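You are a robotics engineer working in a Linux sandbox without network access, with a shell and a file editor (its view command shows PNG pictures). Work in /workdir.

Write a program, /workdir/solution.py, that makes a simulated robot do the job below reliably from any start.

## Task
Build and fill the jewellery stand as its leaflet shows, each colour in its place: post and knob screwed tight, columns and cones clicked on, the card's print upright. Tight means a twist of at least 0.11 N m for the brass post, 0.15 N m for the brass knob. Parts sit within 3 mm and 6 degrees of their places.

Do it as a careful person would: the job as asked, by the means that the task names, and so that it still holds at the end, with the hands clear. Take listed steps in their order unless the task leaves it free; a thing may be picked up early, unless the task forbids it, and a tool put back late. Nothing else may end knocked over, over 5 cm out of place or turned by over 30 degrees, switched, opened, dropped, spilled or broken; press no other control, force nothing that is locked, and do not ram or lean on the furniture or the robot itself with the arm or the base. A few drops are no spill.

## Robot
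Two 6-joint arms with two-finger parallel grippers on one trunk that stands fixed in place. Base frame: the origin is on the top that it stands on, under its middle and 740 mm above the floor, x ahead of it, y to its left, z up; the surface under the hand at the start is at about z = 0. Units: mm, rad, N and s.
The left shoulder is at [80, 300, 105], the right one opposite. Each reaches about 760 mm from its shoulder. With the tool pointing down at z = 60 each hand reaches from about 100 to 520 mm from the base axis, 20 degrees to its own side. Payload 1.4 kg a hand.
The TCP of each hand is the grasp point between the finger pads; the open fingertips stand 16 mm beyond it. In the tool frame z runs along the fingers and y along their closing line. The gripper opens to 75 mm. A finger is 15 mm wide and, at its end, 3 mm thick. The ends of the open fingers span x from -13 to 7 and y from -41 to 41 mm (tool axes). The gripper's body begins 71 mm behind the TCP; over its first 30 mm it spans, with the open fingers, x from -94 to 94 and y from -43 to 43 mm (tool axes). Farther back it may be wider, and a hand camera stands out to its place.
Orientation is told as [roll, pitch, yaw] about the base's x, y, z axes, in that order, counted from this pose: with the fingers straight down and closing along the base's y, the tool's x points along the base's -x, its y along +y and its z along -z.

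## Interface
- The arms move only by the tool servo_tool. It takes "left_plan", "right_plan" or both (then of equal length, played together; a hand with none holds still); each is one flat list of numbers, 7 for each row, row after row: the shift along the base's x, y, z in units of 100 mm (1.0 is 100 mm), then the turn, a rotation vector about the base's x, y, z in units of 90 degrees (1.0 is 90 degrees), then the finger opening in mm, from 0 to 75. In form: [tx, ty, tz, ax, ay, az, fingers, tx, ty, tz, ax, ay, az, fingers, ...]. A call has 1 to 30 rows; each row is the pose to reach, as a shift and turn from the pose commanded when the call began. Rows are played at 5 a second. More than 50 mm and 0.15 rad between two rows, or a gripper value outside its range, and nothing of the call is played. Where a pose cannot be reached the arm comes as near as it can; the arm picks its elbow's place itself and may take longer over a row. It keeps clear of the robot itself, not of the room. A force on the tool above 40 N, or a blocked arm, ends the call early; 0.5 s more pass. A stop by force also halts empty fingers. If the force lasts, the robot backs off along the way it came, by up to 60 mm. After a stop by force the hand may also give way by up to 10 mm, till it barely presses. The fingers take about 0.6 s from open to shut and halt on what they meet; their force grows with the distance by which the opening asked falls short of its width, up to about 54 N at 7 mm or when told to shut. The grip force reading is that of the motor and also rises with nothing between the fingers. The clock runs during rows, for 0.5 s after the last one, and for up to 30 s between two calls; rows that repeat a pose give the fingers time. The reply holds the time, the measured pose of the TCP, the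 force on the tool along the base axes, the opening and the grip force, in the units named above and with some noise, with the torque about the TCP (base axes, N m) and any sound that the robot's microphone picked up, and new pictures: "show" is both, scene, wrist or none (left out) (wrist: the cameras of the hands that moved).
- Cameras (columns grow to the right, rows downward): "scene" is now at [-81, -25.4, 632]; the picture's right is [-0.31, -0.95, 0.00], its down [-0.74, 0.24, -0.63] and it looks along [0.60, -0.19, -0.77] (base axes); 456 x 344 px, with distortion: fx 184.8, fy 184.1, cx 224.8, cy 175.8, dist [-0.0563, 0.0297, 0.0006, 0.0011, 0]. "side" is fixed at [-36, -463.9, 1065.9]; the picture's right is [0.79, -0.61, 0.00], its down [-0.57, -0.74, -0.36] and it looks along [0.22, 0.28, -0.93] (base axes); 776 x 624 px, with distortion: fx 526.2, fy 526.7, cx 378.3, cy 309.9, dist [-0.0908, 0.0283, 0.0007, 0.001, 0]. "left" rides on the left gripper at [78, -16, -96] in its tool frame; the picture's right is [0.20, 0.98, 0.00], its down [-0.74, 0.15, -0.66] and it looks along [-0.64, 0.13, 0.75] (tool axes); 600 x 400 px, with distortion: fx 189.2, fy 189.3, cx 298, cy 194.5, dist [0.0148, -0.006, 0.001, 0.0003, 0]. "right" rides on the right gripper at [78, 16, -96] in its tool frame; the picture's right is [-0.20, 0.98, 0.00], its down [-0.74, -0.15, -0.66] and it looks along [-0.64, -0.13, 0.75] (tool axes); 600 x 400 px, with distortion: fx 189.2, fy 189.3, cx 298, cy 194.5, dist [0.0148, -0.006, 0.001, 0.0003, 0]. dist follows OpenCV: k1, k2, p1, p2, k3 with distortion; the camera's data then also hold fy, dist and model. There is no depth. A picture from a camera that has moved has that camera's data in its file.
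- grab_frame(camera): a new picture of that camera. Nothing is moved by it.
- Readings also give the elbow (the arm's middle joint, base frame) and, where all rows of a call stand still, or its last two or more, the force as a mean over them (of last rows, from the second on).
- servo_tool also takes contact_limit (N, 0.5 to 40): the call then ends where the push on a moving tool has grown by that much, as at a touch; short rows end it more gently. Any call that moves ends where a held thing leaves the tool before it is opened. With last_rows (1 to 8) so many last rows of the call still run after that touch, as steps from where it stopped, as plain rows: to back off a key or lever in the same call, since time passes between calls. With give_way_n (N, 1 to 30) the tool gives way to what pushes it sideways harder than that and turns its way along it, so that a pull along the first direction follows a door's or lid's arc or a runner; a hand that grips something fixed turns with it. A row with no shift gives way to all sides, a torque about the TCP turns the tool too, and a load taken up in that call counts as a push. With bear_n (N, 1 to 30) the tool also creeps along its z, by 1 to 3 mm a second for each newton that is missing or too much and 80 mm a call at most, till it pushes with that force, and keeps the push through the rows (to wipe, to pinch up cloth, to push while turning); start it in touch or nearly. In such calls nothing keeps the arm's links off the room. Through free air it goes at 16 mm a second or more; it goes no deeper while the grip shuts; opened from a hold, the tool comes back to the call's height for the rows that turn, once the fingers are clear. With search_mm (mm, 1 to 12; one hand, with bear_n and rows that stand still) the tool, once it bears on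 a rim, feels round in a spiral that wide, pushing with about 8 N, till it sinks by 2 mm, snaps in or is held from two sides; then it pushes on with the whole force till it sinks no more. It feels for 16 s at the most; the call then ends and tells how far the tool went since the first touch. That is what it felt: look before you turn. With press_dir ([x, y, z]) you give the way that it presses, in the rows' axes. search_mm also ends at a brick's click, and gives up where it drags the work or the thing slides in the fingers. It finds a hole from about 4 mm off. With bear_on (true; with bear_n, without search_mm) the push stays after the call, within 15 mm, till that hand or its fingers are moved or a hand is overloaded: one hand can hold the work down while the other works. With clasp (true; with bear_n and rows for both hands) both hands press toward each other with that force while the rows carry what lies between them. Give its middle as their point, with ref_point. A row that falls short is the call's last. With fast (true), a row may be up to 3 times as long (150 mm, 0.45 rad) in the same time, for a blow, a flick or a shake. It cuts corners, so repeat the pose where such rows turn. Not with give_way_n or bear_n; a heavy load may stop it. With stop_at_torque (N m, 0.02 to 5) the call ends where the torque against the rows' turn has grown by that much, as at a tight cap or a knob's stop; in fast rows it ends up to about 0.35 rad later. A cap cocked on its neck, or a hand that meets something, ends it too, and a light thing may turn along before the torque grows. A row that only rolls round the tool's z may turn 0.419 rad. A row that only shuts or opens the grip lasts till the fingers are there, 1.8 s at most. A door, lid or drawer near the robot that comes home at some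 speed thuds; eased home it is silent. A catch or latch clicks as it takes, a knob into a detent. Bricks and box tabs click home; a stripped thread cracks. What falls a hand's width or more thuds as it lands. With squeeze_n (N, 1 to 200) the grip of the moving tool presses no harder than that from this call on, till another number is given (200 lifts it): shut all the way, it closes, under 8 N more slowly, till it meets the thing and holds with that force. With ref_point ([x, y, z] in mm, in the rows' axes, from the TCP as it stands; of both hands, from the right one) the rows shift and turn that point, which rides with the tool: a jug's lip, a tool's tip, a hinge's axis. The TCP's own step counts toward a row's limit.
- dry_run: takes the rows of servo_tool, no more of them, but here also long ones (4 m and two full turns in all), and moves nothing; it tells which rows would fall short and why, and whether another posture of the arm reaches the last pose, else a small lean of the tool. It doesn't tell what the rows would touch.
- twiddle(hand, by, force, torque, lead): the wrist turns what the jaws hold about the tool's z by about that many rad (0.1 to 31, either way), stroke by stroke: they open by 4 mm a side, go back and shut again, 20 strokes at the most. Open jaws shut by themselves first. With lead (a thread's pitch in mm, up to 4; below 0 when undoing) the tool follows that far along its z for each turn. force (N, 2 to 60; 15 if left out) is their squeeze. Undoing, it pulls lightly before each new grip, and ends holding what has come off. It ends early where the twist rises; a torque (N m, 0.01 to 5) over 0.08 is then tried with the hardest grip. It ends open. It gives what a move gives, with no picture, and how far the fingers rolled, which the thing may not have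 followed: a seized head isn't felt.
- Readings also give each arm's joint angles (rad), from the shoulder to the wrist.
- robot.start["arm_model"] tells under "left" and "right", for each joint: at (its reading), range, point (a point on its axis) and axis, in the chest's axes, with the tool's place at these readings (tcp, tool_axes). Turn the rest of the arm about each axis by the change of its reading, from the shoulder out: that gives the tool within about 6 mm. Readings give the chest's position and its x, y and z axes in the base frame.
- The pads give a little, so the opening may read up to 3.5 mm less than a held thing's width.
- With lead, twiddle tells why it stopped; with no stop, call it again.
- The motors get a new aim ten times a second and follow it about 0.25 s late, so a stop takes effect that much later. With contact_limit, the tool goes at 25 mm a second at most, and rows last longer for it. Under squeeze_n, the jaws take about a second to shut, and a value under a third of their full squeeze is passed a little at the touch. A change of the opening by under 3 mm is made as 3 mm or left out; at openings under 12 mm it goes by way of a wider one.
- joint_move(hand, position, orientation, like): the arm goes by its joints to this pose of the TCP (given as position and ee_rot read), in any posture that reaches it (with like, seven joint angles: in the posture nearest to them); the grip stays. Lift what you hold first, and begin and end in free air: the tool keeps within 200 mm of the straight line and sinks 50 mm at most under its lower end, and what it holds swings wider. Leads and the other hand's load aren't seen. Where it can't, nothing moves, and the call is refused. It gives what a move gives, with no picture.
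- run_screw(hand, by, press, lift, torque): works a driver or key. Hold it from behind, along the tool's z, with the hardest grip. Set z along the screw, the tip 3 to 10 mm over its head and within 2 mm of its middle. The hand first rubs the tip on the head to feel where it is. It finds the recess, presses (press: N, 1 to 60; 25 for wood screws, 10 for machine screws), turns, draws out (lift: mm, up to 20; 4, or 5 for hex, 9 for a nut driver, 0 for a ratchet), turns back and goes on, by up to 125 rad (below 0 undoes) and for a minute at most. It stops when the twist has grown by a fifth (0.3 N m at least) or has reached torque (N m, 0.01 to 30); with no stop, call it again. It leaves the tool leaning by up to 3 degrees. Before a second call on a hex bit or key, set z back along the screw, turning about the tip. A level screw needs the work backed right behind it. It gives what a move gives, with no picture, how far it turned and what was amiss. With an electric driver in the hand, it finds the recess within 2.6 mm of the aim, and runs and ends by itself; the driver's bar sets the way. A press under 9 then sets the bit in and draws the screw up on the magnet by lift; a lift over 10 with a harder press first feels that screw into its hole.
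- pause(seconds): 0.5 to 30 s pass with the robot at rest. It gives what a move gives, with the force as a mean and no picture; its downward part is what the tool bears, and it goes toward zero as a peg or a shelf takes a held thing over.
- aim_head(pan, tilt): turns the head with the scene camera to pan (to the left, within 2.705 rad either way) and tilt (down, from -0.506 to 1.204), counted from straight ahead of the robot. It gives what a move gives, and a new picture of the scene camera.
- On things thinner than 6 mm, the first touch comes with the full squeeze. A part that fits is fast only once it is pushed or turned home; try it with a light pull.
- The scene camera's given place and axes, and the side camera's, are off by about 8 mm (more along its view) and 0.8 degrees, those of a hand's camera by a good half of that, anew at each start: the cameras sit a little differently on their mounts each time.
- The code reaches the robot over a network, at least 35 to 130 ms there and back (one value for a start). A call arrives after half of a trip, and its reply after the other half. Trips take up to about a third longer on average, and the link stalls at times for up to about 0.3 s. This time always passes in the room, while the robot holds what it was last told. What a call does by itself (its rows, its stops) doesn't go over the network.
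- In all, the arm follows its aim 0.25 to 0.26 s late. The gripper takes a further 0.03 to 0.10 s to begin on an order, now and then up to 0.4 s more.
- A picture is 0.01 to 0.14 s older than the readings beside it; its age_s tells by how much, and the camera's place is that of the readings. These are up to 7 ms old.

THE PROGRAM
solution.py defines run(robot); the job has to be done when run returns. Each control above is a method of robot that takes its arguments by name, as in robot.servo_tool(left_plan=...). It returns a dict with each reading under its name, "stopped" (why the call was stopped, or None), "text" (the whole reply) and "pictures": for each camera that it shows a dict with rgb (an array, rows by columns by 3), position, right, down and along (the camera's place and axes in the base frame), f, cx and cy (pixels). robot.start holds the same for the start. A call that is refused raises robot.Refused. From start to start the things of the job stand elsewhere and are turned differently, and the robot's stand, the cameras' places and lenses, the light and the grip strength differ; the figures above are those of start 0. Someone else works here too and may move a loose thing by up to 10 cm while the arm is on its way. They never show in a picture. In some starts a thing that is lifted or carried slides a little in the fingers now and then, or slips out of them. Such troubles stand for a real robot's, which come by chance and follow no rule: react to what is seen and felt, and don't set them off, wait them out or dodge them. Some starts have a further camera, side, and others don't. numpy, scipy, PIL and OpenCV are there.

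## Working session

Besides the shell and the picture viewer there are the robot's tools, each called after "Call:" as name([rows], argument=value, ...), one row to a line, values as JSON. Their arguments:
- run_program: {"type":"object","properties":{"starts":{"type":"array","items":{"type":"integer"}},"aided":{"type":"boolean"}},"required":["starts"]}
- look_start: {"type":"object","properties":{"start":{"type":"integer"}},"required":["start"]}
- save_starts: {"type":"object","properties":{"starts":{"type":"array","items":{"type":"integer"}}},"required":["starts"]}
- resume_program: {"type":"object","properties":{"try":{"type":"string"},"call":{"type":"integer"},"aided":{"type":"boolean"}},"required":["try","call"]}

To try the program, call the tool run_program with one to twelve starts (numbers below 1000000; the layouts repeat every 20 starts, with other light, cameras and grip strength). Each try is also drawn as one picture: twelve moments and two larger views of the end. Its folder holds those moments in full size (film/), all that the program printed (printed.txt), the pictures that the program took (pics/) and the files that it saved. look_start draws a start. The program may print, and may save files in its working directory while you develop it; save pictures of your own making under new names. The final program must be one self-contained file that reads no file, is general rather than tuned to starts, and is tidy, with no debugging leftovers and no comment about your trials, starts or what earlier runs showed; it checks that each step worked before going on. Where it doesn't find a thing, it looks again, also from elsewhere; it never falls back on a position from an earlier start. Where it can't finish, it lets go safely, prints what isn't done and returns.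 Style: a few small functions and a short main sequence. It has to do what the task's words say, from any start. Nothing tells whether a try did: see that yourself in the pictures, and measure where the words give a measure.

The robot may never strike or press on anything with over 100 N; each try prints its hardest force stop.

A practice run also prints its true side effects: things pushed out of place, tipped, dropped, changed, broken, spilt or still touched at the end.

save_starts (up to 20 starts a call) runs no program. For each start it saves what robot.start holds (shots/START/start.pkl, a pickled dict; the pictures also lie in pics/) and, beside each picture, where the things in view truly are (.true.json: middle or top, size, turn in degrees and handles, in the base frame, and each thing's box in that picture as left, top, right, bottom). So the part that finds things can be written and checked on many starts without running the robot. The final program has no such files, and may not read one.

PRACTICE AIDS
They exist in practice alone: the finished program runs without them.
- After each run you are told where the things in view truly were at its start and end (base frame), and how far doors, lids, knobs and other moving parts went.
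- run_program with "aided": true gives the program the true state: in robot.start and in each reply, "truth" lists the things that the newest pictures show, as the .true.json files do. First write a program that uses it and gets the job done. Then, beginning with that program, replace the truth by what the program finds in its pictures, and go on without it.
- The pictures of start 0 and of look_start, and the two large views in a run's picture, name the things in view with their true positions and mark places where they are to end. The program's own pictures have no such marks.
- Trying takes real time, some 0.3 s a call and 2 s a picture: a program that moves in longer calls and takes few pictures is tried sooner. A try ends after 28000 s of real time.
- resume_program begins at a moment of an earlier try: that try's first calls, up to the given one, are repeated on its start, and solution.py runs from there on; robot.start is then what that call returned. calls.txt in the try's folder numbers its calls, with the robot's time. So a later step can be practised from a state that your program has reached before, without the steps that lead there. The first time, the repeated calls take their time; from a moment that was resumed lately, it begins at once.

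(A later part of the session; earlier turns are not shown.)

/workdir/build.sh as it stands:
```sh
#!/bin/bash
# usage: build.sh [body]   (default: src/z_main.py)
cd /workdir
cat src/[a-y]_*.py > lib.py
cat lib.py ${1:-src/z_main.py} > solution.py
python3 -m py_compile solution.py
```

Call:
run_program(starts=[40,41,53,57,44,50,54,55], aided=true)

```text
start 40: the program ran to its end; ended at 438 s after 293 calls; force stops 0; side effects: none; picture: runs/030_start40/film.png
truly, at the start (base frame, mm): marble base middle [284.0, -228.0, 19.0], turned -83.0 degrees; red bangle middle [440.0, -31.0, 8.0], turned -179.0 degrees; yellow bangle middle [246.0, -14.0, 8.0], turned 174.0 degrees; green bangle middle [348.0, 115.0, 8.0], turned -167.0 degrees; blue bangle middle [155.0, 117.0, 8.0], turned 171.0 degrees; white bangle middle [536.0, 25.0, 8.0], turned 177.0 degrees; purple bangle middle [351.0, 21.0, 8.0], turned 177.0 degrees; gold ring middle [272.0, 124.0, 5.0], turned 162.0 degrees; pink ring middle [446.0, 106.0, 5.0], turned 150.0 degrees; teal ring middle [152.0, 208.0, 5.0], turned -168.0 degrees; trinket dish middle [305.0, -525.0, 8.0], turned -170.0 degrees; price card middle [164.0, -647.0, 31.0], turned -117.0 degrees; bangle column middle [446.0, -439.0, 41.0], turned -54.0 degrees; bangle column middle [391.0, -604.0, 41.0], turned -88.0 degrees; ring cone middle [155.0, -427.0, 22.0], turned -103.0 degrees; ring cone middle [311.0, -429.0, 22.0], turned -114.0 degrees
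truly, at the end (base frame, mm): marble base middle [284.0, -228.0, 19.0], turned -83.0 degrees; red bangle middle [440.0, -31.0, 8.0], turned -179.0 degrees; yellow bangle middle [246.0, -14.0, 8.0], turned 174.0 degrees; green bangle middle [348.0, 115.0, 8.0], turned -167.0 degrees; blue bangle middle [155.0, 117.0, 8.0], turned 171.0 degrees; white bangle middle [536.0, 25.0, 8.0], turned 177.0 degrees; purple bangle middle [351.0, 21.0, 8.0], turned 177.0 degrees; gold ring middle [272.0, 124.0, 5.0], turned 162.0 degrees; pink ring middle [446.0, 106.0, 5.0], turned 150.0 degrees; teal ring middle [152.0, 208.0, 5.0], turned -168.0 degrees; trinket dish middle [305.0, -525.0, 8.0], turned -170.0 degrees; price card middle [242.0, -330.0, 41.0], turned -82.0 degrees; bangle column middle [446.0, -439.0, 41.0], turned -54.0 degrees; bangle column middle [391.0, -604.0, 41.0], turned -88.0 degrees; ring cone middle [155.0, -427.0, 22.0], turned -103.0 degrees; ring cone middle [311.0, -429.0, 22.0], turned -114.0 degrees

start 41: the program ran to its end; ended at 425 s after 304 calls; force stops 0; side effects: none; picture: runs/030_start41/film.png
truly, at the start (base frame, mm): marble base middle [306.0, -234.0, 19.0], turned -99.0 degrees; red bangle middle [435.0, 6.0, 8.0], turned 177.0 degrees; yellow bangle middle [249.0, 8.0, 8.0], turned -176.0 degrees; green bangle middle [351.0, 113.0, 8.0], turned -170.0 degrees; blue bangle middle [251.0, 119.0, 8.0], turned 172.0 degrees; white bangle middle [454.0, 155.0, 8.0], turned -179.0 degrees; purple bangle middle [345.0, 7.0, 8.0], turned -179.0 degrees; gold ring middle [270.0, 233.0, 5.0], turned 166.0 degrees; pink ring middle [491.0, 81.0, 5.0], turned -177.0 degrees; teal ring middle [127.0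, 72.0, 5.0], turned -167.0 degrees; trinket dish middle [352.0, -512.0, 8.0], turned -158.0 degrees; price card middle [364.0, -662.0, 31.0], turned -85.0 degrees; bangle column middle [447.0, -445.0, 41.0], turned -105.0 degrees; bangle column middle [473.0, -536.0, 41.0], turned -85.0 degrees; ring cone middle [166.0, -424.0, 22.0], turned -104.0 degrees; ring cone middle [297.0, -431.0, 22.0], turned -101.0 degrees
truly, at the end (base frame, mm): marble base middle [306.0, -234.0, 19.0], turned -99.0 degrees; red bangle middle [435.0, 6.0, 8.0], turned 177.0 degrees; yellow bangle middle [249.0, 8.0, 8.0], turned -176.0 degrees; green bangle middle [351.0, 113.0, 8.0], turned -170.0 degrees; blue bangle middle [251.0, 119.0, 8.0], turned 172.0 degrees; white bangle middle [454.0, 155.0, 8.0], turned -179.0 degrees; purple bangle middle [345.0, 7.0, 8.0], turned -179.0 degrees; gold ring middle [270.0, 233.0, 5.0], turned 166.0 degrees; pink ring middle [491.0, 81.0, 5.0], turned -177.0 degrees; teal ring middle [127.0, 72.0, 5.0], turned -167.0 degrees; trinket dish middle [352.0, -512.0, 8.0], turned -158.0 degrees; price card middle [236.0, -319.0, 41.0], turned 81.0 degrees; bangle column middle [447.0, -445.0, 41.0], turned -105.0 degrees; bangle column middle [473.0, -536.0, 41.0], turned -85.0 degrees; ring cone middle [166.0, -424.0, 22.0], turned -104.0 degrees; ring cone middle [297.0, -431.0, 22.0], turned -101.0 degrees

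start 53: the program crashed; ended at 596 s after 390 calls; force stops 0; side effects: none; picture: runs/030_start53/film.png
truly, at the start (base frame, mm): marble base middle [259.0, -238.0, 19.0], turned -81.0 degrees; red bangle middle [449.0, -44.0, 8.0], turned -172.0 degrees; yellow bangle middle [239.0, -9.0, 8.0], turned -171.0 degrees; green bangle middle [347.0, 117.0, 8.0], turned -171.0 degrees; blue bangle middle [133.0, 70.0, 8.0], turned 174.0 degrees; white bangle middle [483.0, 70.0, 8.0], turned 169.0 degrees; purple bangle middle [355.0, -3.0, 8.0], turned 178.0 degrees; gold ring middle [216.0, 126.0, 5.0], turned 169.0 degrees; pink ring middle [419.0, 155.0, 5.0], turned 154.0 degrees; teal ring middle [296.0, 234.0, 5.0], turned -168.0 degrees; trinket dish middle [288.0, -507.0, 8.0], turned -179.0 degrees; price card middle [321.0, -648.0, 31.0], turned -76.0 degrees; bangle column middle [441.0, -365.0, 41.0], turned -110.0 degrees; bangle column middle [463.0, -468.0, 41.0], turned -93.0 degrees; ring cone middle [179.0, -460.0, 22.0], turned -105.0 degrees; ring cone middle [311.0, -433.0, 22.0], turned -100.0 degrees
truly, at the end (base frame, mm): marble base middle [259.0, -238.0, 19.0], turned -81.0 degrees; red bangle middle [449.0, -44.0, 8.0], turned -172.0 degrees; yellow bangle middle [239.0, -9.0, 8.0], turned -171.0 degrees; green bangle middle [347.0, 117.0, 8.0], turned -171.0 degrees; blue bangle middle [133.0, 70.0, 8.0], turned 174.0 degrees; white bangle middle [483.0, 70.0, 8.0], turned 169.0 degrees; purple bangle middle [355.0, -3.0, 8.0], turned 178.0 degrees; gold ring middle [216.0, 126.0, 5.0], turned 169.0 degrees; pink ring middle [419.0, 155.0, 5.0], turned 154.0 degrees; teal ring middle [296.0, 234.0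, 5.0], turned -168.0 degrees; trinket dish middle [288.0, -507.0, 8.0], turned -179.0 degrees; price card middle [235.0, -363.0, 29.0], turned -81.0 degrees; bangle column middle [441.0, -365.0, 41.0], turned -110.0 degrees; bangle column middle [463.0, -468.0, 41.0], turned -93.0 degrees; ring cone middle [179.0, -460.0, 22.0], turned -105.0 degrees; ring cone middle [311.0, -433.0, 22.0], turned -100.0 degrees
Traceback (most recent call last):
  File "solution.py", line 1966, in run
    persist(cell, once, steps[-1], k, attempts=3)
    ~~~~~~~^^^^^^^^^^^^^^^^^^^^^^^^^^^^^^^^^^^^^^
  File "solution.py", line 1912, in persist
    raise Trouble(reason)
<run_path>.Trouble: the card is not to be found

start 57: the program ran to its end; ended at 477 s after 335 calls; force stops 0; side effects: none; picture: runs/030_start57/film.png
truly, at the start (base frame, mm): marble base middle [264.0, -248.0, 19.0], turned -95.0 degrees; red bangle middle [447.0, -59.0, 8.0], turned 165.0 degrees; yellow bangle middle [169.0, -6.0, 8.0], turned -156.0 degrees; green bangle middle [339.0, 123.0, 8.0], turned 173.0 degrees; blue bangle middle [225.0, 116.0, 8.0], turned -174.0 degrees; white bangle middle [494.0, 123.0, 8.0], turned 171.0 degrees; purple bangle middle [341.0, -19.0, 8.0], turned 158.0 degrees; gold ring middle [290.0, 233.0, 5.0], turned -164.0 degrees; pink ring middle [409.0, 217.0, 5.0], turned 179.0 degrees; teal ring middle [155.0, 114.0, 5.0], turned -147.0 degrees; trinket dish middle [305.0, -525.0, 8.0], turned -156.0 degrees; price card middle [236.0, -662.0, 31.0], turned -69.0 degrees; bangle column middle [456.0, -391.0, 41.0], turned -121.0 degrees; bangle column middle [422.0, -518.0, 41.0], turned -69.0 degrees; ring cone middle [254.0, -442.0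, 22.0], turned -97.0 degrees; ring cone middle [329.0, -438.0, 22.0], turned -90.0 degrees
truly, at the end (base frame, mm): marble base middle [264.0, -248.0, 19.0], turned -95.0 degrees; red bangle middle [447.0, -59.0, 8.0], turned 165.0 degrees; yellow bangle middle [169.0, -6.0, 8.0], turned -156.0 degrees; green bangle middle [339.0, 123.0, 8.0], turned 173.0 degrees; blue bangle middle [225.0, 116.0, 8.0], turned -174.0 degrees; white bangle middle [494.0, 123.0, 8.0], turned 171.0 degrees; purple bangle middle [341.0, -19.0, 8.0], turned 158.0 degrees; gold ring middle [290.0, 233.0, 5.0], turned -164.0 degrees; pink ring middle [409.0, 217.0, 5.0], turned 179.0 degrees; teal ring middle [155.0, 114.0, 5.0], turned -147.0 degrees; trinket dish middle [305.0, -525.0, 8.0], turned -156.0 degrees; price card middle [201.0, -338.0, 41.0], turned -94.0 degrees; bangle column middle [456.0, -391.0, 41.0], turned -121.0 degrees; bangle column middle [422.0, -518.0, 41.0], turned -69.0 degrees; ring cone middle [254.0, -442.0, 22.0], turned -97.0 degrees; ring cone middle [329.0, -438.0, 22.0], turned -90.0 degrees

start 44: the program ran to its end; ended at 415 s after 300 calls; force stops 0; side effects: none; picture: runs/030_start44/film.png
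truly, at the start (base frame, mm): marble base middle [330.0, -241.0, 19.0], turned -80.0 degrees; red bangle middle [486.0, 3.0, 8.0], turned -159.0 degrees; yellow bangle middle [179.0, -26.0, 8.0], turned 177.0 degrees; green bangle middle [350.0, 104.0, 8.0], turned -176.0 degrees; blue bangle middle [252.0, 96.0, 8.0], turned 179.0 degrees; white bangle middle [459.0, 130.0, 8.0], turned 163.0 degrees; purple bangle middle [356.0, -15.0, 8.0], turned 174.0 degrees; gold ring middle [388.0, 233.0, 5.0], turned 164.0 degrees; pink ring middle [328.0, 220.0, 5.0], turned -176.0 degrees; teal ring middle [169.0, 173.0, 5.0], turned -145.0 degrees; trinket dish middle [315.0, -521.0, 8.0], turned 159.0 degrees; price card middle [281.0, -639.0, 31.0], turned -110.0 degrees; bangle column middle [450.0, -445.0, 41.0], turned -90.0 degrees; bangle column middle [431.0, -581.0, 41.0], turned -67.0 degrees; ring cone middle [134.0, -326.0, 22.0], turned -74.0 degrees; ring cone middle [282.0, -435.0, 22.0], turned -91.0 degrees
truly, at the end (base frame, mm): marble base middle [330.0, -241.0, 19.0], turned -80.0 degrees; red bangle middle [486.0, 3.0, 8.0], turned -159.0 degrees; yellow bangle middle [179.0, -26.0, 8.0], turned 177.0 degrees; green bangle middle [350.0, 104.0, 8.0], turned -176.0 degrees; blue bangle middle [252.0, 96.0, 8.0], turned 179.0 degrees; white bangle middle [459.0, 130.0, 8.0], turned 163.0 degrees; purple bangle middle [356.0, -15.0, 8.0], turned 174.0 degrees; gold ring middle [388.0, 233.0, 5.0], turned 164.0 degrees; pink ring middle [328.0, 220.0, 5.0], turned -176.0 degrees; teal ring middle [169.0, 173.0, 5.0], turned -145.0 degrees; trinket dish middle [315.0, -521.0, 8.0], turned 159.0 degrees; price card middle [292.0, -345.0, 41.0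], turned -80.0 degrees; bangle column middle [450.0, -445.0, 41.0], turned -90.0 degrees; bangle column middle [431.0, -581.0, 41.0], turned -67.0 degrees; ring cone middle [134.0, -326.0, 22.0], turned -74.0 degrees; ring cone middle [282.0, -435.0, 22.0], turned -91.0 degrees

start 50: the program ran to its end; ended at 429 s after 299 calls; force stops 0; side effects: none; picture: runs/030_start50/film.png
truly, at the start (base frame, mm): marble base middle [296.0, -236.0, 19.0], turned -86.0 degrees; red bangle middle [450.0, -35.0, 8.0], turned -176.0 degrees; yellow bangle middle [129.0, -128.0, 8.0], turned -171.0 degrees; green bangle middle [339.0, 106.0, 8.0], turned -171.0 degrees; blue bangle middle [180.0, 87.0, 8.0], turned 157.0 degrees; white bangle middle [505.0, 83.0, 8.0], turned 178.0 degrees; purple bangle middle [287.0, -26.0, 8.0], turned -173.0 degrees; gold ring middle [388.0, 232.0, 5.0], turned 176.0 degrees; pink ring middle [422.0, 92.0, 5.0], turned 157.0 degrees; teal ring middle [182.0, 193.0, 5.0], turned -169.0 degrees; trinket dish middle [215.0, -522.0, 8.0], turned -175.0 degrees; price card middle [208.0, -640.0, 31.0], turned -80.0 degrees; bangle column middle [439.0, -426.0, 41.0], turned -88.0 degrees; bangle column middle [491.0, -517.0, 41.0], turned -80.0 degrees; ring cone middle [116.0, -368.0, 22.0], turned -126.0 degrees; ring cone middle [291.0, -456.0, 22.0], turned -81.0 degrees
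truly, at the end (base frame, mm): marble base middle [296.0, -236.0, 19.0], turned -86.0 degrees; red bangle middle [450.0, -35.0, 8.0], turned -176.0 degrees; yellow bangle middle [129.0, -128.0, 8.0], turned -171.0 degrees; green bangle middle [339.0, 106.0, 8.0], turned -171.0 degrees; blue bangle middle [180.0, 87.0, 8.0], turned 157.0 degrees; white bangle middle [505.0, 83.0, 8.0], turned 178.0 degrees; purple bangle middle [287.0, -26.0, 8.0], turned -173.0 degrees; gold ring middle [388.0, 232.0, 5.0], turned 176.0 degrees; pink ring middle [422.0, 92.0, 5.0], turned 157.0 degrees; teal ring middle [182.0, 193.0, 5.0], turned -169.0 degrees; trinket dish middle [215.0, -522.0, 8.0], turned -175.0 degrees; price card middle [247.0, -335.0, 41.0], turned -86.0 degrees; bangle column middle [439.0, -426.0, 41.0], turned -88.0 degrees; bangle column middle [491.0, -517.0, 41.0], turned -80.0 degrees; ring cone middle [116.0, -368.0, 22.0], turned -126.0 degrees; ring cone middle [291.0, -456.0, 22.0], turned -81.0 degrees

start 54: the program ran to its end; ended at 447 s after 300 calls; force stops 0; side effects: none; picture: runs/030_start54/film.png
truly, at the start (base frame, mm): marble base middle [302.0, -236.0, 19.0], turned -88.0 degrees; red bangle middle [464.0, -4.0, 8.0], turned 179.0 degrees; yellow bangle middle [191.0, -17.0, 8.0], turned -159.0 degrees; green bangle middle [352.0, 95.0, 8.0], turned -170.0 degrees; blue bangle middle [132.0, 103.0, 8.0], turned 163.0 degrees; white bangle middle [467.0, 138.0, 8.0], turned 156.0 degrees; purple bangle middle [341.0, -23.0, 8.0], turned 167.0 degrees; gold ring middle [206.0, 130.0, 5.0], turned -160.0 degrees; pink ring middle [326.0, 192.0, 5.0], turned 158.0 degrees; teal ring middle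 [255.0, 194.0, 5.0], turned 165.0 degrees; trinket dish middle [376.0, -543.0, 8.0], turned 173.0 degrees; price card middle [211.0, -629.0, 31.0], turned -110.0 degrees; bangle column middle [448.0, -422.0, 41.0], turned -66.0 degrees; bangle column middle [476.0, -561.0, 41.0], turned -80.0 degrees; ring cone middle [135.0, -336.0, 22.0], turned -105.0 degrees; ring cone middle [199.0, -425.0, 22.0], turned -99.0 degrees
truly, at the end (base frame, mm): marble base middle [302.0, -236.0, 19.0], turned -88.0 degrees; red bangle middle [464.0, -4.0, 8.0], turned 179.0 degrees; yellow bangle middle [191.0, -17.0, 8.0], turned -159.0 degrees; green bangle middle [352.0, 95.0, 8.0], turned -170.0 degrees; blue bangle middle [132.0, 103.0, 8.0], turned 163.0 degrees; white bangle middle [467.0, 138.0, 8.0], turned 156.0 degrees; purple bangle middle [341.0, -23.0, 8.0], turned 167.0 degrees; gold ring middle [206.0, 130.0, 5.0], turned -160.0 degrees; pink ring middle [326.0, 192.0, 5.0], turned 158.0 degrees; teal ring middle [255.0, 194.0, 5.0], turned 165.0 degrees; trinket dish middle [376.0, -543.0, 8.0], turned 173.0 degrees; price card middle [250.0, -333.0, 41.0], turned -89.0 degrees; bangle column middle [448.0, -422.0, 41.0], turned -66.0 degrees; bangle column middle [476.0, -561.0, 41.0], turned -80.0 degrees; ring cone middle [135.0, -336.0, 22.0], turned -105.0 degrees; ring cone middle [199.0, -425.0, 22.0], turned -99.0 degrees

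start 55: the program ran to its end; ended at 416 s after 293 calls; force stops 0; side effects: none; picture: runs/030_start55/film.png
truly, at the start (base frame, mm): marble base middle [292.0, -240.0, 19.0], turned -81.0 degrees; red bangle middle [444.0, -18.0, 8.0], turned 175.0 degrees; yellow bangle middle [174.0, -16.0, 8.0], turned 173.0 degrees; green bangle middle [351.0, 112.0, 8.0], turned 175.0 degrees; blue bangle middle [118.0, 91.0, 8.0], turned -157.0 degrees; white bangle middle [539.0, 95.0, 8.0], turned 173.0 degrees; purple bangle middle [291.0, -3.0, 8.0], turned 169.0 degrees; gold ring middle [304.0, 195.0, 5.0], turned 172.0 degrees; pink ring middle [498.0, 170.0, 5.0], turned 146.0 degrees; teal ring middle [253.0, 238.0, 5.0], turned 160.0 degrees; trinket dish middle [316.0, -514.0, 8.0], turned -174.0 degrees; price card middle [229.0, -635.0, 31.0], turned -92.0 degrees; bangle column middle [430.0, -447.0, 41.0], turned -88.0 degrees; bangle column middle [420.0, -585.0, 41.0], turned -113.0 degrees; ring cone middle [139.0, -343.0, 22.0], turned -101.0 degrees; ring cone middle [306.0, -440.0, 22.0], turned -64.0 degrees
truly, at the end (base frame, mm): marble base middle [292.0, -240.0, 19.0], turned -81.0 degrees; red bangle middle [444.0, -18.0, 8.0], turned 175.0 degrees; yellow bangle middle [174.0, -16.0, 8.0], turned 173.0 degrees; green bangle middle [351.0, 112.0, 8.0], turned 175.0 degrees; blue bangle middle [118.0, 91.0, 8.0], turned -157.0 degrees; white bangle middle [539.0, 95.0, 8.0], turned 173.0 degrees; purple bangle middle [291.0, -3.0, 8.0], turned 169.0 degrees; gold ring middle [304.0, 195.0, 5.0], turned 172.0 degrees; pink ring middle [498.0, 170.0, 5.0], turned 146.0 degrees; teal ring middle [253.0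, 238.0, 5.0], turned 160.0 degrees; trinket dish middle [316.0, -514.0, 8.0], turned -174.0 degrees; price card middle [251.0, -341.0, 41.0], turned -82.0 degrees; bangle column middle [430.0, -447.0, 41.0], turned -88.0 degrees; bangle column middle [420.0, -585.0, 41.0], turned -113.0 degrees; ring cone middle [139.0, -343.0, 22.0], turned -101.0 degrees; ring cone middle [306.0, -440.0, 22.0], turned -64.0 degrees
```

```bash
cd /workdir && for d in runs/030_start*; do echo == $d; grep "RESULT\|TROUBLE\|DROPPED" $d/dbg.txt | sed 's/array//; s/RESULT//' | cut -c1-70 | tr '\n' ';'; echo; echo " dips: $(grep dipped $d/dbg.txt | sed 's/.*\[\(.*\)\] t.*/\1/' | awk '{printf "%s ", $3}')"; echo " slot: $(grep slotted $d/dbg.txt | sed 's/.*slotted \[\([^]]*\)\].*/\1/' | awk '{printf "%s ", $3}')"; done
```

```text
== runs/030_start40
 0 True (([ 95.1, -54. ,  22. ]), 0, [18.0, 63.0]); 1 True (([ 95.1, -54. ,  22. ]), 0, [18.0, 63.0]); 2 False (([ 99.2, -53.5,  26. ]), 9, [18.0, 71.0]); 3 True (([ 96.1, -54.1,  22. ]), 0, [18.0, 63.0]); 4 True (([ 95.1, -54. ,  22. ]), 0, [18.0, 63.0]); 5 False (([ 94.1, -53.9,  26. ]), 8, [18.0, 71.0]); 6 True (([ 94.1, -53.9,  22. ]), 0, [18.0, 63.0]); 7 True (([ 96.1, -54.1,  22. ]), 0, [18.0, 63.0]);
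 dips: 5.7 7. 6.4 6.2 4.7 7.2 
 slot: -1.5 -0.1 1.3 0.7 -0.4 0.4 
== runs/030_start41
 0 True (([ 93.9, -56. ,  22. ]), 0, [18.0, 63.0]); 1 True (([ 94.9, -55.8,  22. ]), 0, [18.0, 63.0]); 2 False (([ 89.8, -55.6,  26. ]), 9, [18.0, 72.0]); 3 True (([ 93.9, -56. ,  22. ]), 0, [18.0, 63.0]); 4 True (([ 93.9, -56. ,  22. ]), 0, [18.0, 63.0]); 5 False (([ 95.9, -55.7,  26. ]), 8, [18.0, 71.0]); 6 True (([ 94.9, -55.8,  22. ]), 0, [18.0, 63.0]); 7 True (([ 94.9, -55.8,  22. ]), 0, [18.0, 63.0]);
 dips: 5.7 5. 5.1 6.6 6.2 5.2 
 slot: -0.2 0.5 0.5 0.1 0.8 -0.9 
== runs/030_start44
 0 True (([ 94.8, -55.3,  22. ]), 0, [18.0, 63.0]); 1 True (([ 93.9, -55.1,  22. ]), 0, [18.0, 63.0]); 2 False (([ 98.9, -55. ,  26. ]), 9, [18.0, 71.0]); 3 True (([ 94.8, -55.3,  22. ]), 0, [18.0, 63.0]); 4 True (([ 93.9, -55.1,  22. ]), 0, [18.0, 63.0]); 5 False (([ 93.9, -55.1,  26. ]), 8, [18.0, 71.0]); 6 True (([ 95.8, -55.5,  22. ]), 0, [18.0, 63.0]); 7 True (([ 95.8, -55.5,  22. ]), 0, [18.0, 63.0]);
 dips: 6.3 7. 6.1 7. 5.7 6.3 
 slot: -1.1 -0.9 -0.2 -0.6 -0.7 -0.3 
== runs/030_start50
 0 True (([ 94.3, -55.7,  22. ]), 0, [18.0, 63.0]); 1 True (([ 94.3, -55.7,  22. ]), 0, [18.0, 63.0]); 2 False (([ 99.3, -56.1,  26. ]), 9, [18.0, 71.0]); 3 True (([ 95.3, -55.8,  22. ]), 0, [18.0, 63.0]); 4 True (([ 95.3, -55.8,  22. ]), 0, [18.0, 63.0]); 5 False (([ 93.3, -55.6,  26. ]), 8, [18.0, 71.0]); 6 True (([ 94.3, -55.7,  22. ]), 0, [18.0, 63.0]); 7 True (([ 95.3, -55.8,  22. ]), 0, [18.0, 63.0]);
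 dips: 6.9 5.5 6.1 6.2 6. 16. 8.3 
 slot: -1. -0.2 -0.8 0.2 -0.1 0.8 
== runs/030_start53
 0 True (([ 93.5, -55.3,  22. ]), 0, [18.0, 63.0]); 1 True (([ 94.5, -55.5,  22. ]), 0, [18.0, 63.0]); 2 False (([ 98.6, -55.1,  26. ]), 9, [18.0, 71.0]);TROUBLE Trouble('stopped in row 5 (right hand): the held thing left th;DROPPED card [ 222.  -345.3   90.5];TROUBLE Trouble('the card is not to be found') t401;TROUBLE Trouble('the card is not to be found') t596;
 dips: 7.2 5.6 
 slot: -1.3 0.3 
== runs/030_start54
 0 True (([ 94.1, -55.3,  22. ]), 0, [18.0, 63.0]); 1 True (([ 94.1, -55.3,  22. ]), 0, [18.0, 63.0]); 2 False (([ 98.1, -55.5,  26. ]), 8, [18.0, 71.0]); 3 True (([ 95.1, -55.4,  22. ]), 0, [18.0, 63.0]); 4 True (([ 94.1, -55.3,  22. ]), 0, [18.0, 63.0]); 5 False (([ 93.1, -55.3,  26. ]), 8, [18.0, 71.0]); 6 True (([ 93.1, -55.3,  22. ]), 0, [18.0, 63.0]); 7 True (([ 95.1, -55.4,  22. ]), 0, [18.0, 63.0]);
 dips: 6.9 7.1 7.1 5.7 6.4 6.7 
 slot: -1.5 0.1 1. -0.1 0.2 -0.7 
== runs/030_start55
 0 True (([ 93.3, -56.3,  22. ]), 0, [18.0, 63.0]); 1 True (([ 94.5, -55.5,  22. ]), 0, [18.0, 63.0]); 2 False (([ 99.4, -56.2,  26. ]), 9, [18.0, 72.0]); 3 True (([ 95.5, -55.6,  22. ]), 0, [18.0, 63.0]); 4 True (([ 93.5, -55.3,  22. ]), 0, [18.0, 63.0]); 5 False (([ 94.5, -55.5,  25. ]), 8, [18.0, 71.0]); 6 True (([ 93.3, -56.3,  22. ]), 0, [18.0, 63.0]); 7 True (([ 93.3, -56.3,  22. ]), 0, [18.0, 63.0]);
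 dips: 6.7 6.8 6.2 6.1 6.8 6.1 
 slot: -1.4 0. 1. 0.5 0.2 0.2 
== runs/030_start57
 0 True (([ 97.1, -54.7,  22. ]), 0, [18.0, 63.0]); 1 True (([ 96.1, -54.8,  22. ]), 0, [18.0, 63.0]);TROUBLE Trouble('the arm fell short') t213; 2 False (([ 99.1, -54.6,  26. ]), 8, [18.0, 71.0]); 3 True (([ 95.1, -54.9,  22. ]), 0, [18.0, 63.0]); 4 True (([ 96.1, -54.8,  22. ]), 0, [18.0, 63.0]); 5 False (([ 95.1, -54.9,  26. ]), 8, [18.0, 71.0]); 6 True (([ 95.1, -54.9,  22. ]), 0, [18.0, 63.0]); 7 True (([ 95.1, -54.9,  22. ]), 0, [18.0, 63.0]);
 dips: 5.9 6.6 6.5 6.1 6. 7.6 
 slot: -2.3 -1.1 0.4 -1.5 -0.3 0.1 
```

```bash
cd /workdir && grep -n "RESULT 2" runs/030_start53/dbg.txt && awk '/RESULT 2/{f=1} f' runs/030_start53/dbg.txt | cut -c1-200 | head -40; grep -B12 -A6 "fell short" runs/030_start57/dbg.txt | cut -c1-260
```

```text
161:RESULT 2 False (array([ 98.6, -55.1,  26. ]), 9, [18.0, 71.0])
RESULT 2 False (array([ 98.6, -55.1,  26. ]), 9, [18.0, 71.0])
  reach 0 lack 0 [ 196.1 -356.8  148.8] yaw -0.28 lean 0.15 top 150
pick card right [ 220.7 -346.3   21.8] tilt 0.14 cost 1.2 t224
  reach 0 lack 0 [ 220.5 -344.9   64.7] yaw -1.44 lean 0.20 top 149
  settled [-0.3  0.3 -1.5] [ 0.5 -3.  -5.7  0.2 -0.3  4.4]
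  settled [ 0.2 -0.5  2.8] [ 0.5 -3.  -5.7  0.2 -0.3  4.4]
  down [-1.1  0.1 -2.6] t233 F[1.8, 0.8, 1.5] M[-0.03, 0.08, 0.0] w24.0 f0 
  shut t235 F[1.8, 0.9, 2.8] M[-0.04, 0.01, 0.05] w1.9 f58 
  held [34] [41] [ -0.7   0.1  -0.1  -4.5 -11.8  -3.2]  [35] [ -0.7   0.1  -0.3  -4.5 -25.4  -5.3] w 1.9
put card t236
  reach 0 lack 0 [ 220.9 -346.    63.2] yaw -1.44 lean 0.05 top 141
  STOP t239 F[1.3, 0.2, 0.2] M[-0.02, -0.01, 0.0] w0.0 f45 stopped in row 5 (right hand): the held thing left the tool; the commanded pose is now the measured one
TROUBLE Trouble('stopped in row 5 (right hand): the held thing left the tool; the commanded pose is now the measured one') t240
DROPPED card [ 222.  -345.3   90.5]
  reach 0 lack 0 [ 190.3 -278.7  177.8] yaw 0.29 lean 0.30 top 179
  gauge slab True 507 652 [-0.4  2.6  0.7  3.9  0.8  7.6]
  reach 0 lack 0 [ 185.2 -353.7  148.8] yaw -0.28 lean 0.15 top 150
  reach 0 lack 0 [ 186.4 -349.2  148.8] yaw -0.25 lean 0.15 top 150
  reach 0 lack 0 [ 185.2 -294.4  129. ] yaw 0.18 lean -0.11 top 130
  reach 0 lack 0 [ 130.5 -432.4  173.8] yaw -0.97 lean 0.15 top 175
  reach 0 lack 0 [ 296.2 -300.1  173.8] yaw 0.07 lean 0.15 top 174
  reach 0 lack 0 [ 292.4 -452.3  173.8] yaw -0.52 lean 0.15 top 174
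  reach 0 lack 0 [ 163.1 -147.7  173.8] yaw 1.07 lean 0.15 top 175
  reach 0 lack 0 [ 313.1 -140.   173.8] yaw 0.62 lean 0.15 top 174
  sight dish [46] [192] [-0.3  2.8 -1.9 -0.1  0.5 -0. ]
  reach 0 lack 0 [ 139.7 -592.5  173.8] yaw -1.25 lean 0.15 top 174
  found dish [ 290.2 -513.6   -0.1] [(58, 0.91, 0, 0)]
  reach 0 lack 0 [ 412.6 -301.3  210.9] yaw 0.04 lean 0.28 top 211
  reach 0 lack 0 [ 428.2 -448.9  185.9] yaw -0.34 lean 0.28 top 186
  reach 0 lack 0 [ 263.5 -566.   210.9] yaw -0.87 lean 0.28 top 211
  reach 0 lack 0 [ 443.  -148.3  185.9] yaw 0.42 lean 0.28 top 185
  found green bangle [353.6 120.1   0.5] [(46, 0.79, 0, 0)]
  reach 0 lack 0 [173.   11.9 173.8] yaw 1.27 lean 0.15 top 174
  found card [632.4  10.   -1.1] [(22, 0.84, 0, 0)]
  reach 0 lack 0 [ 200.5 -518.8  215. ] yaw -1.00 lean 0.50 top 215
  reach 0 lack 0 [490.1  82.9 205.9] yaw -0.37 lean 0.54 top 208
  reach 0 lack 0 [540.2 145.  171.5] yaw -0.87 lean 0.67 top 173
  reach 0 lack 0 [314.8 351.7 215. ] yaw 0.20 lean 0.50 top 214
  reach 0 lack 0 [ 378.9 -554.9  224.1] yaw -0.63 lean 0.41 top 224
  reach 0 lack 0 [ 200.5 -518.8  215. ] yaw -1.00 lean 0.50 top 215
  held [38] [42] [ 0.  -0.   0.   1.6  1.8 -0.9]  [39] [-0.1 -0.  -0.1  1.5  6.5 -0.2] w 2.0
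  settled [ 0.4  0.4 -0.4] [ 7.4  4.  -8.3 -1.1  1.5  5.7]
    sink 8.0 9.1 [2.5, 0.1, 1.5]
    sink 5.0 8.1 [2.4, 1.4, 4.2]
    sink 2.0 8.1 [0.1, 1.1, 9.1]
bad 9.080582892484188
  gauge slab True 223 249 [-0.3  0.2  0.1 -0.8  0.5  1.8]
  reach 0 lack 4 [ 182.6 -357.   114.5] yaw 0.56 lean 0.30 top 150
  gauge slab True 383 481 [-0.2 -0.5 -0.4 -3.9 -0.7  1. ]
  rails 1.4242854 0.00031922982 slant 0.16 title 38.5
  reach 0 lack 0 [ 173.3 -319.3  114.5] yaw -1.04 lean 0.30 top 117
  STOP t213 F[1.3, -1.5, 1.2] M[-0.02, -0.05, 0.01] w24.1 f0 right hand out of reach, approached as far as the arm can: row 8 (row 8: the arm would meet the robot's body; short by 3.0 mm and 0.087 rad)
TROUBLE Trouble('the arm fell short') t213
  reach 0 lack 0 [ 207.5 -271.7  184.2] yaw 0.27 lean 0.17 top 185
  gauge slab True 504 632 [-0.2  0.9  0.3  5.1 -0.9 -0.1]
  reach 0 lack 0 [ 175.8 -352.3  142.4] yaw 0.02 lean 0.15 top 144
pick card right [ 195.6 -339.4   22.7] tilt 0.16 cost 1.5 t219
  reach 0 lack 0 [ 195.7 -338.    65.6] yaw -1.66 lean 0.20 top 149
  settled [0.1 0.2 0.3] [ 5.2  5.3 -9.7  3.6  0.7  2.9]
```

View /workdir/runs/030_start53/film.png

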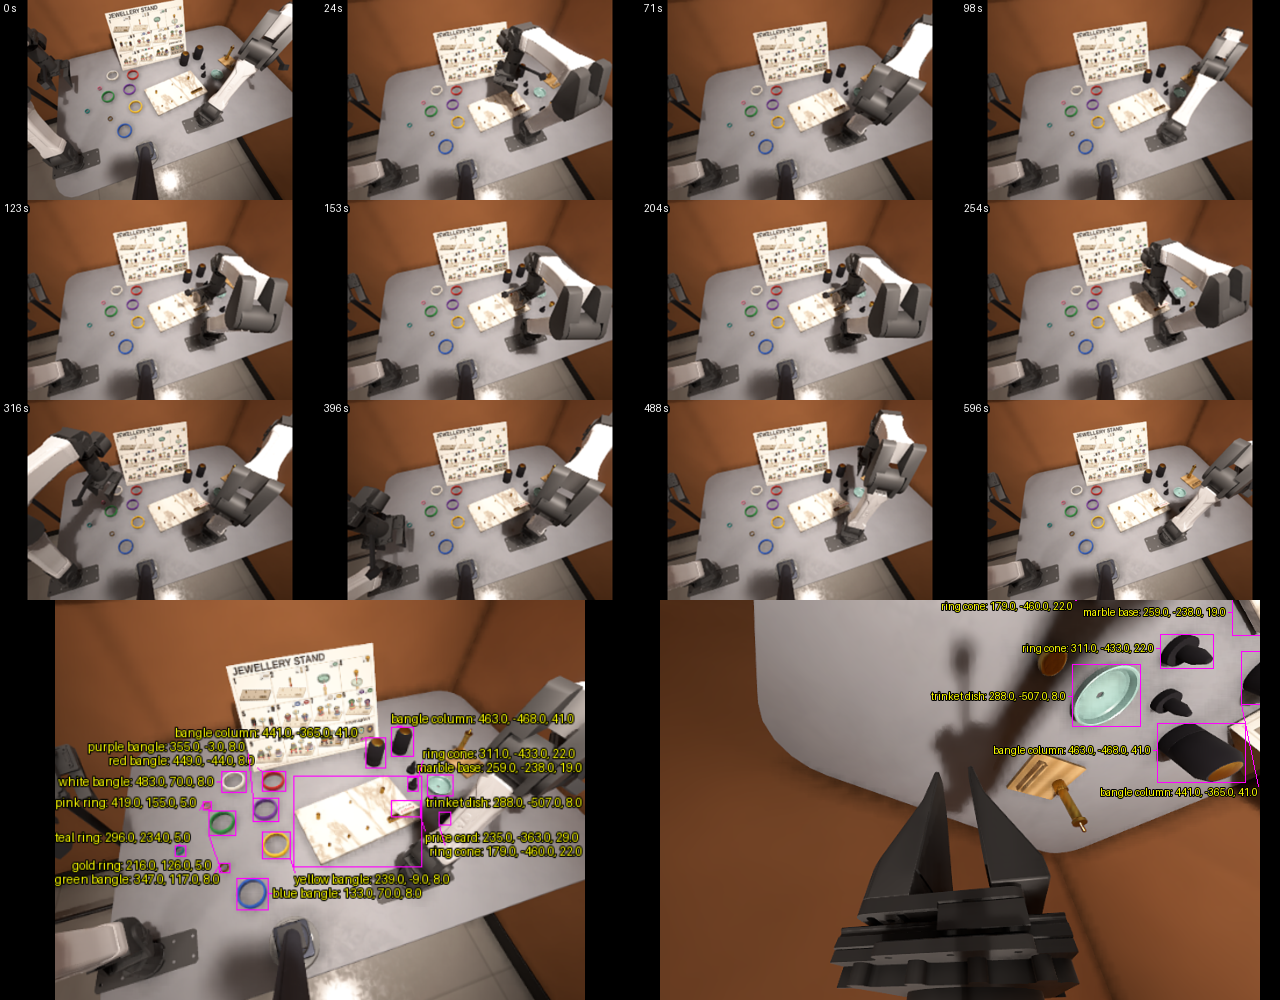

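```bash
cd /workdir && rm -rf src_030 && cp -r src src_030 && ./build.sh && python3 -m py_compile solution.py && tail -15 solution.py; du -sh runs; df -h /workdir | tail -1
```

```text
    cell.park()


def run(robot):
    cell, steps = Cell(robot), leaflet_steps()
    try:
        persist(cell, Cell.survey, attempts=3)
        while steps:
            persist(cell, assemble, steps[0])
            steps.pop(0)
    except Trouble as trouble:
        print(f"Stopped: {trouble}. Not done: {', '.join(step.piece.name for step in steps)}.")
    with contextlib.suppress(Trouble):
        persist(cell, finish, attempts=3)
    say("END", len(steps), "t%.0f" % cell.arm.reply["time"], "cpu %.0f" % __import__("time").process_time()) #D
13G	runs
/dev/vda        252G   14G   68G  18% /
```

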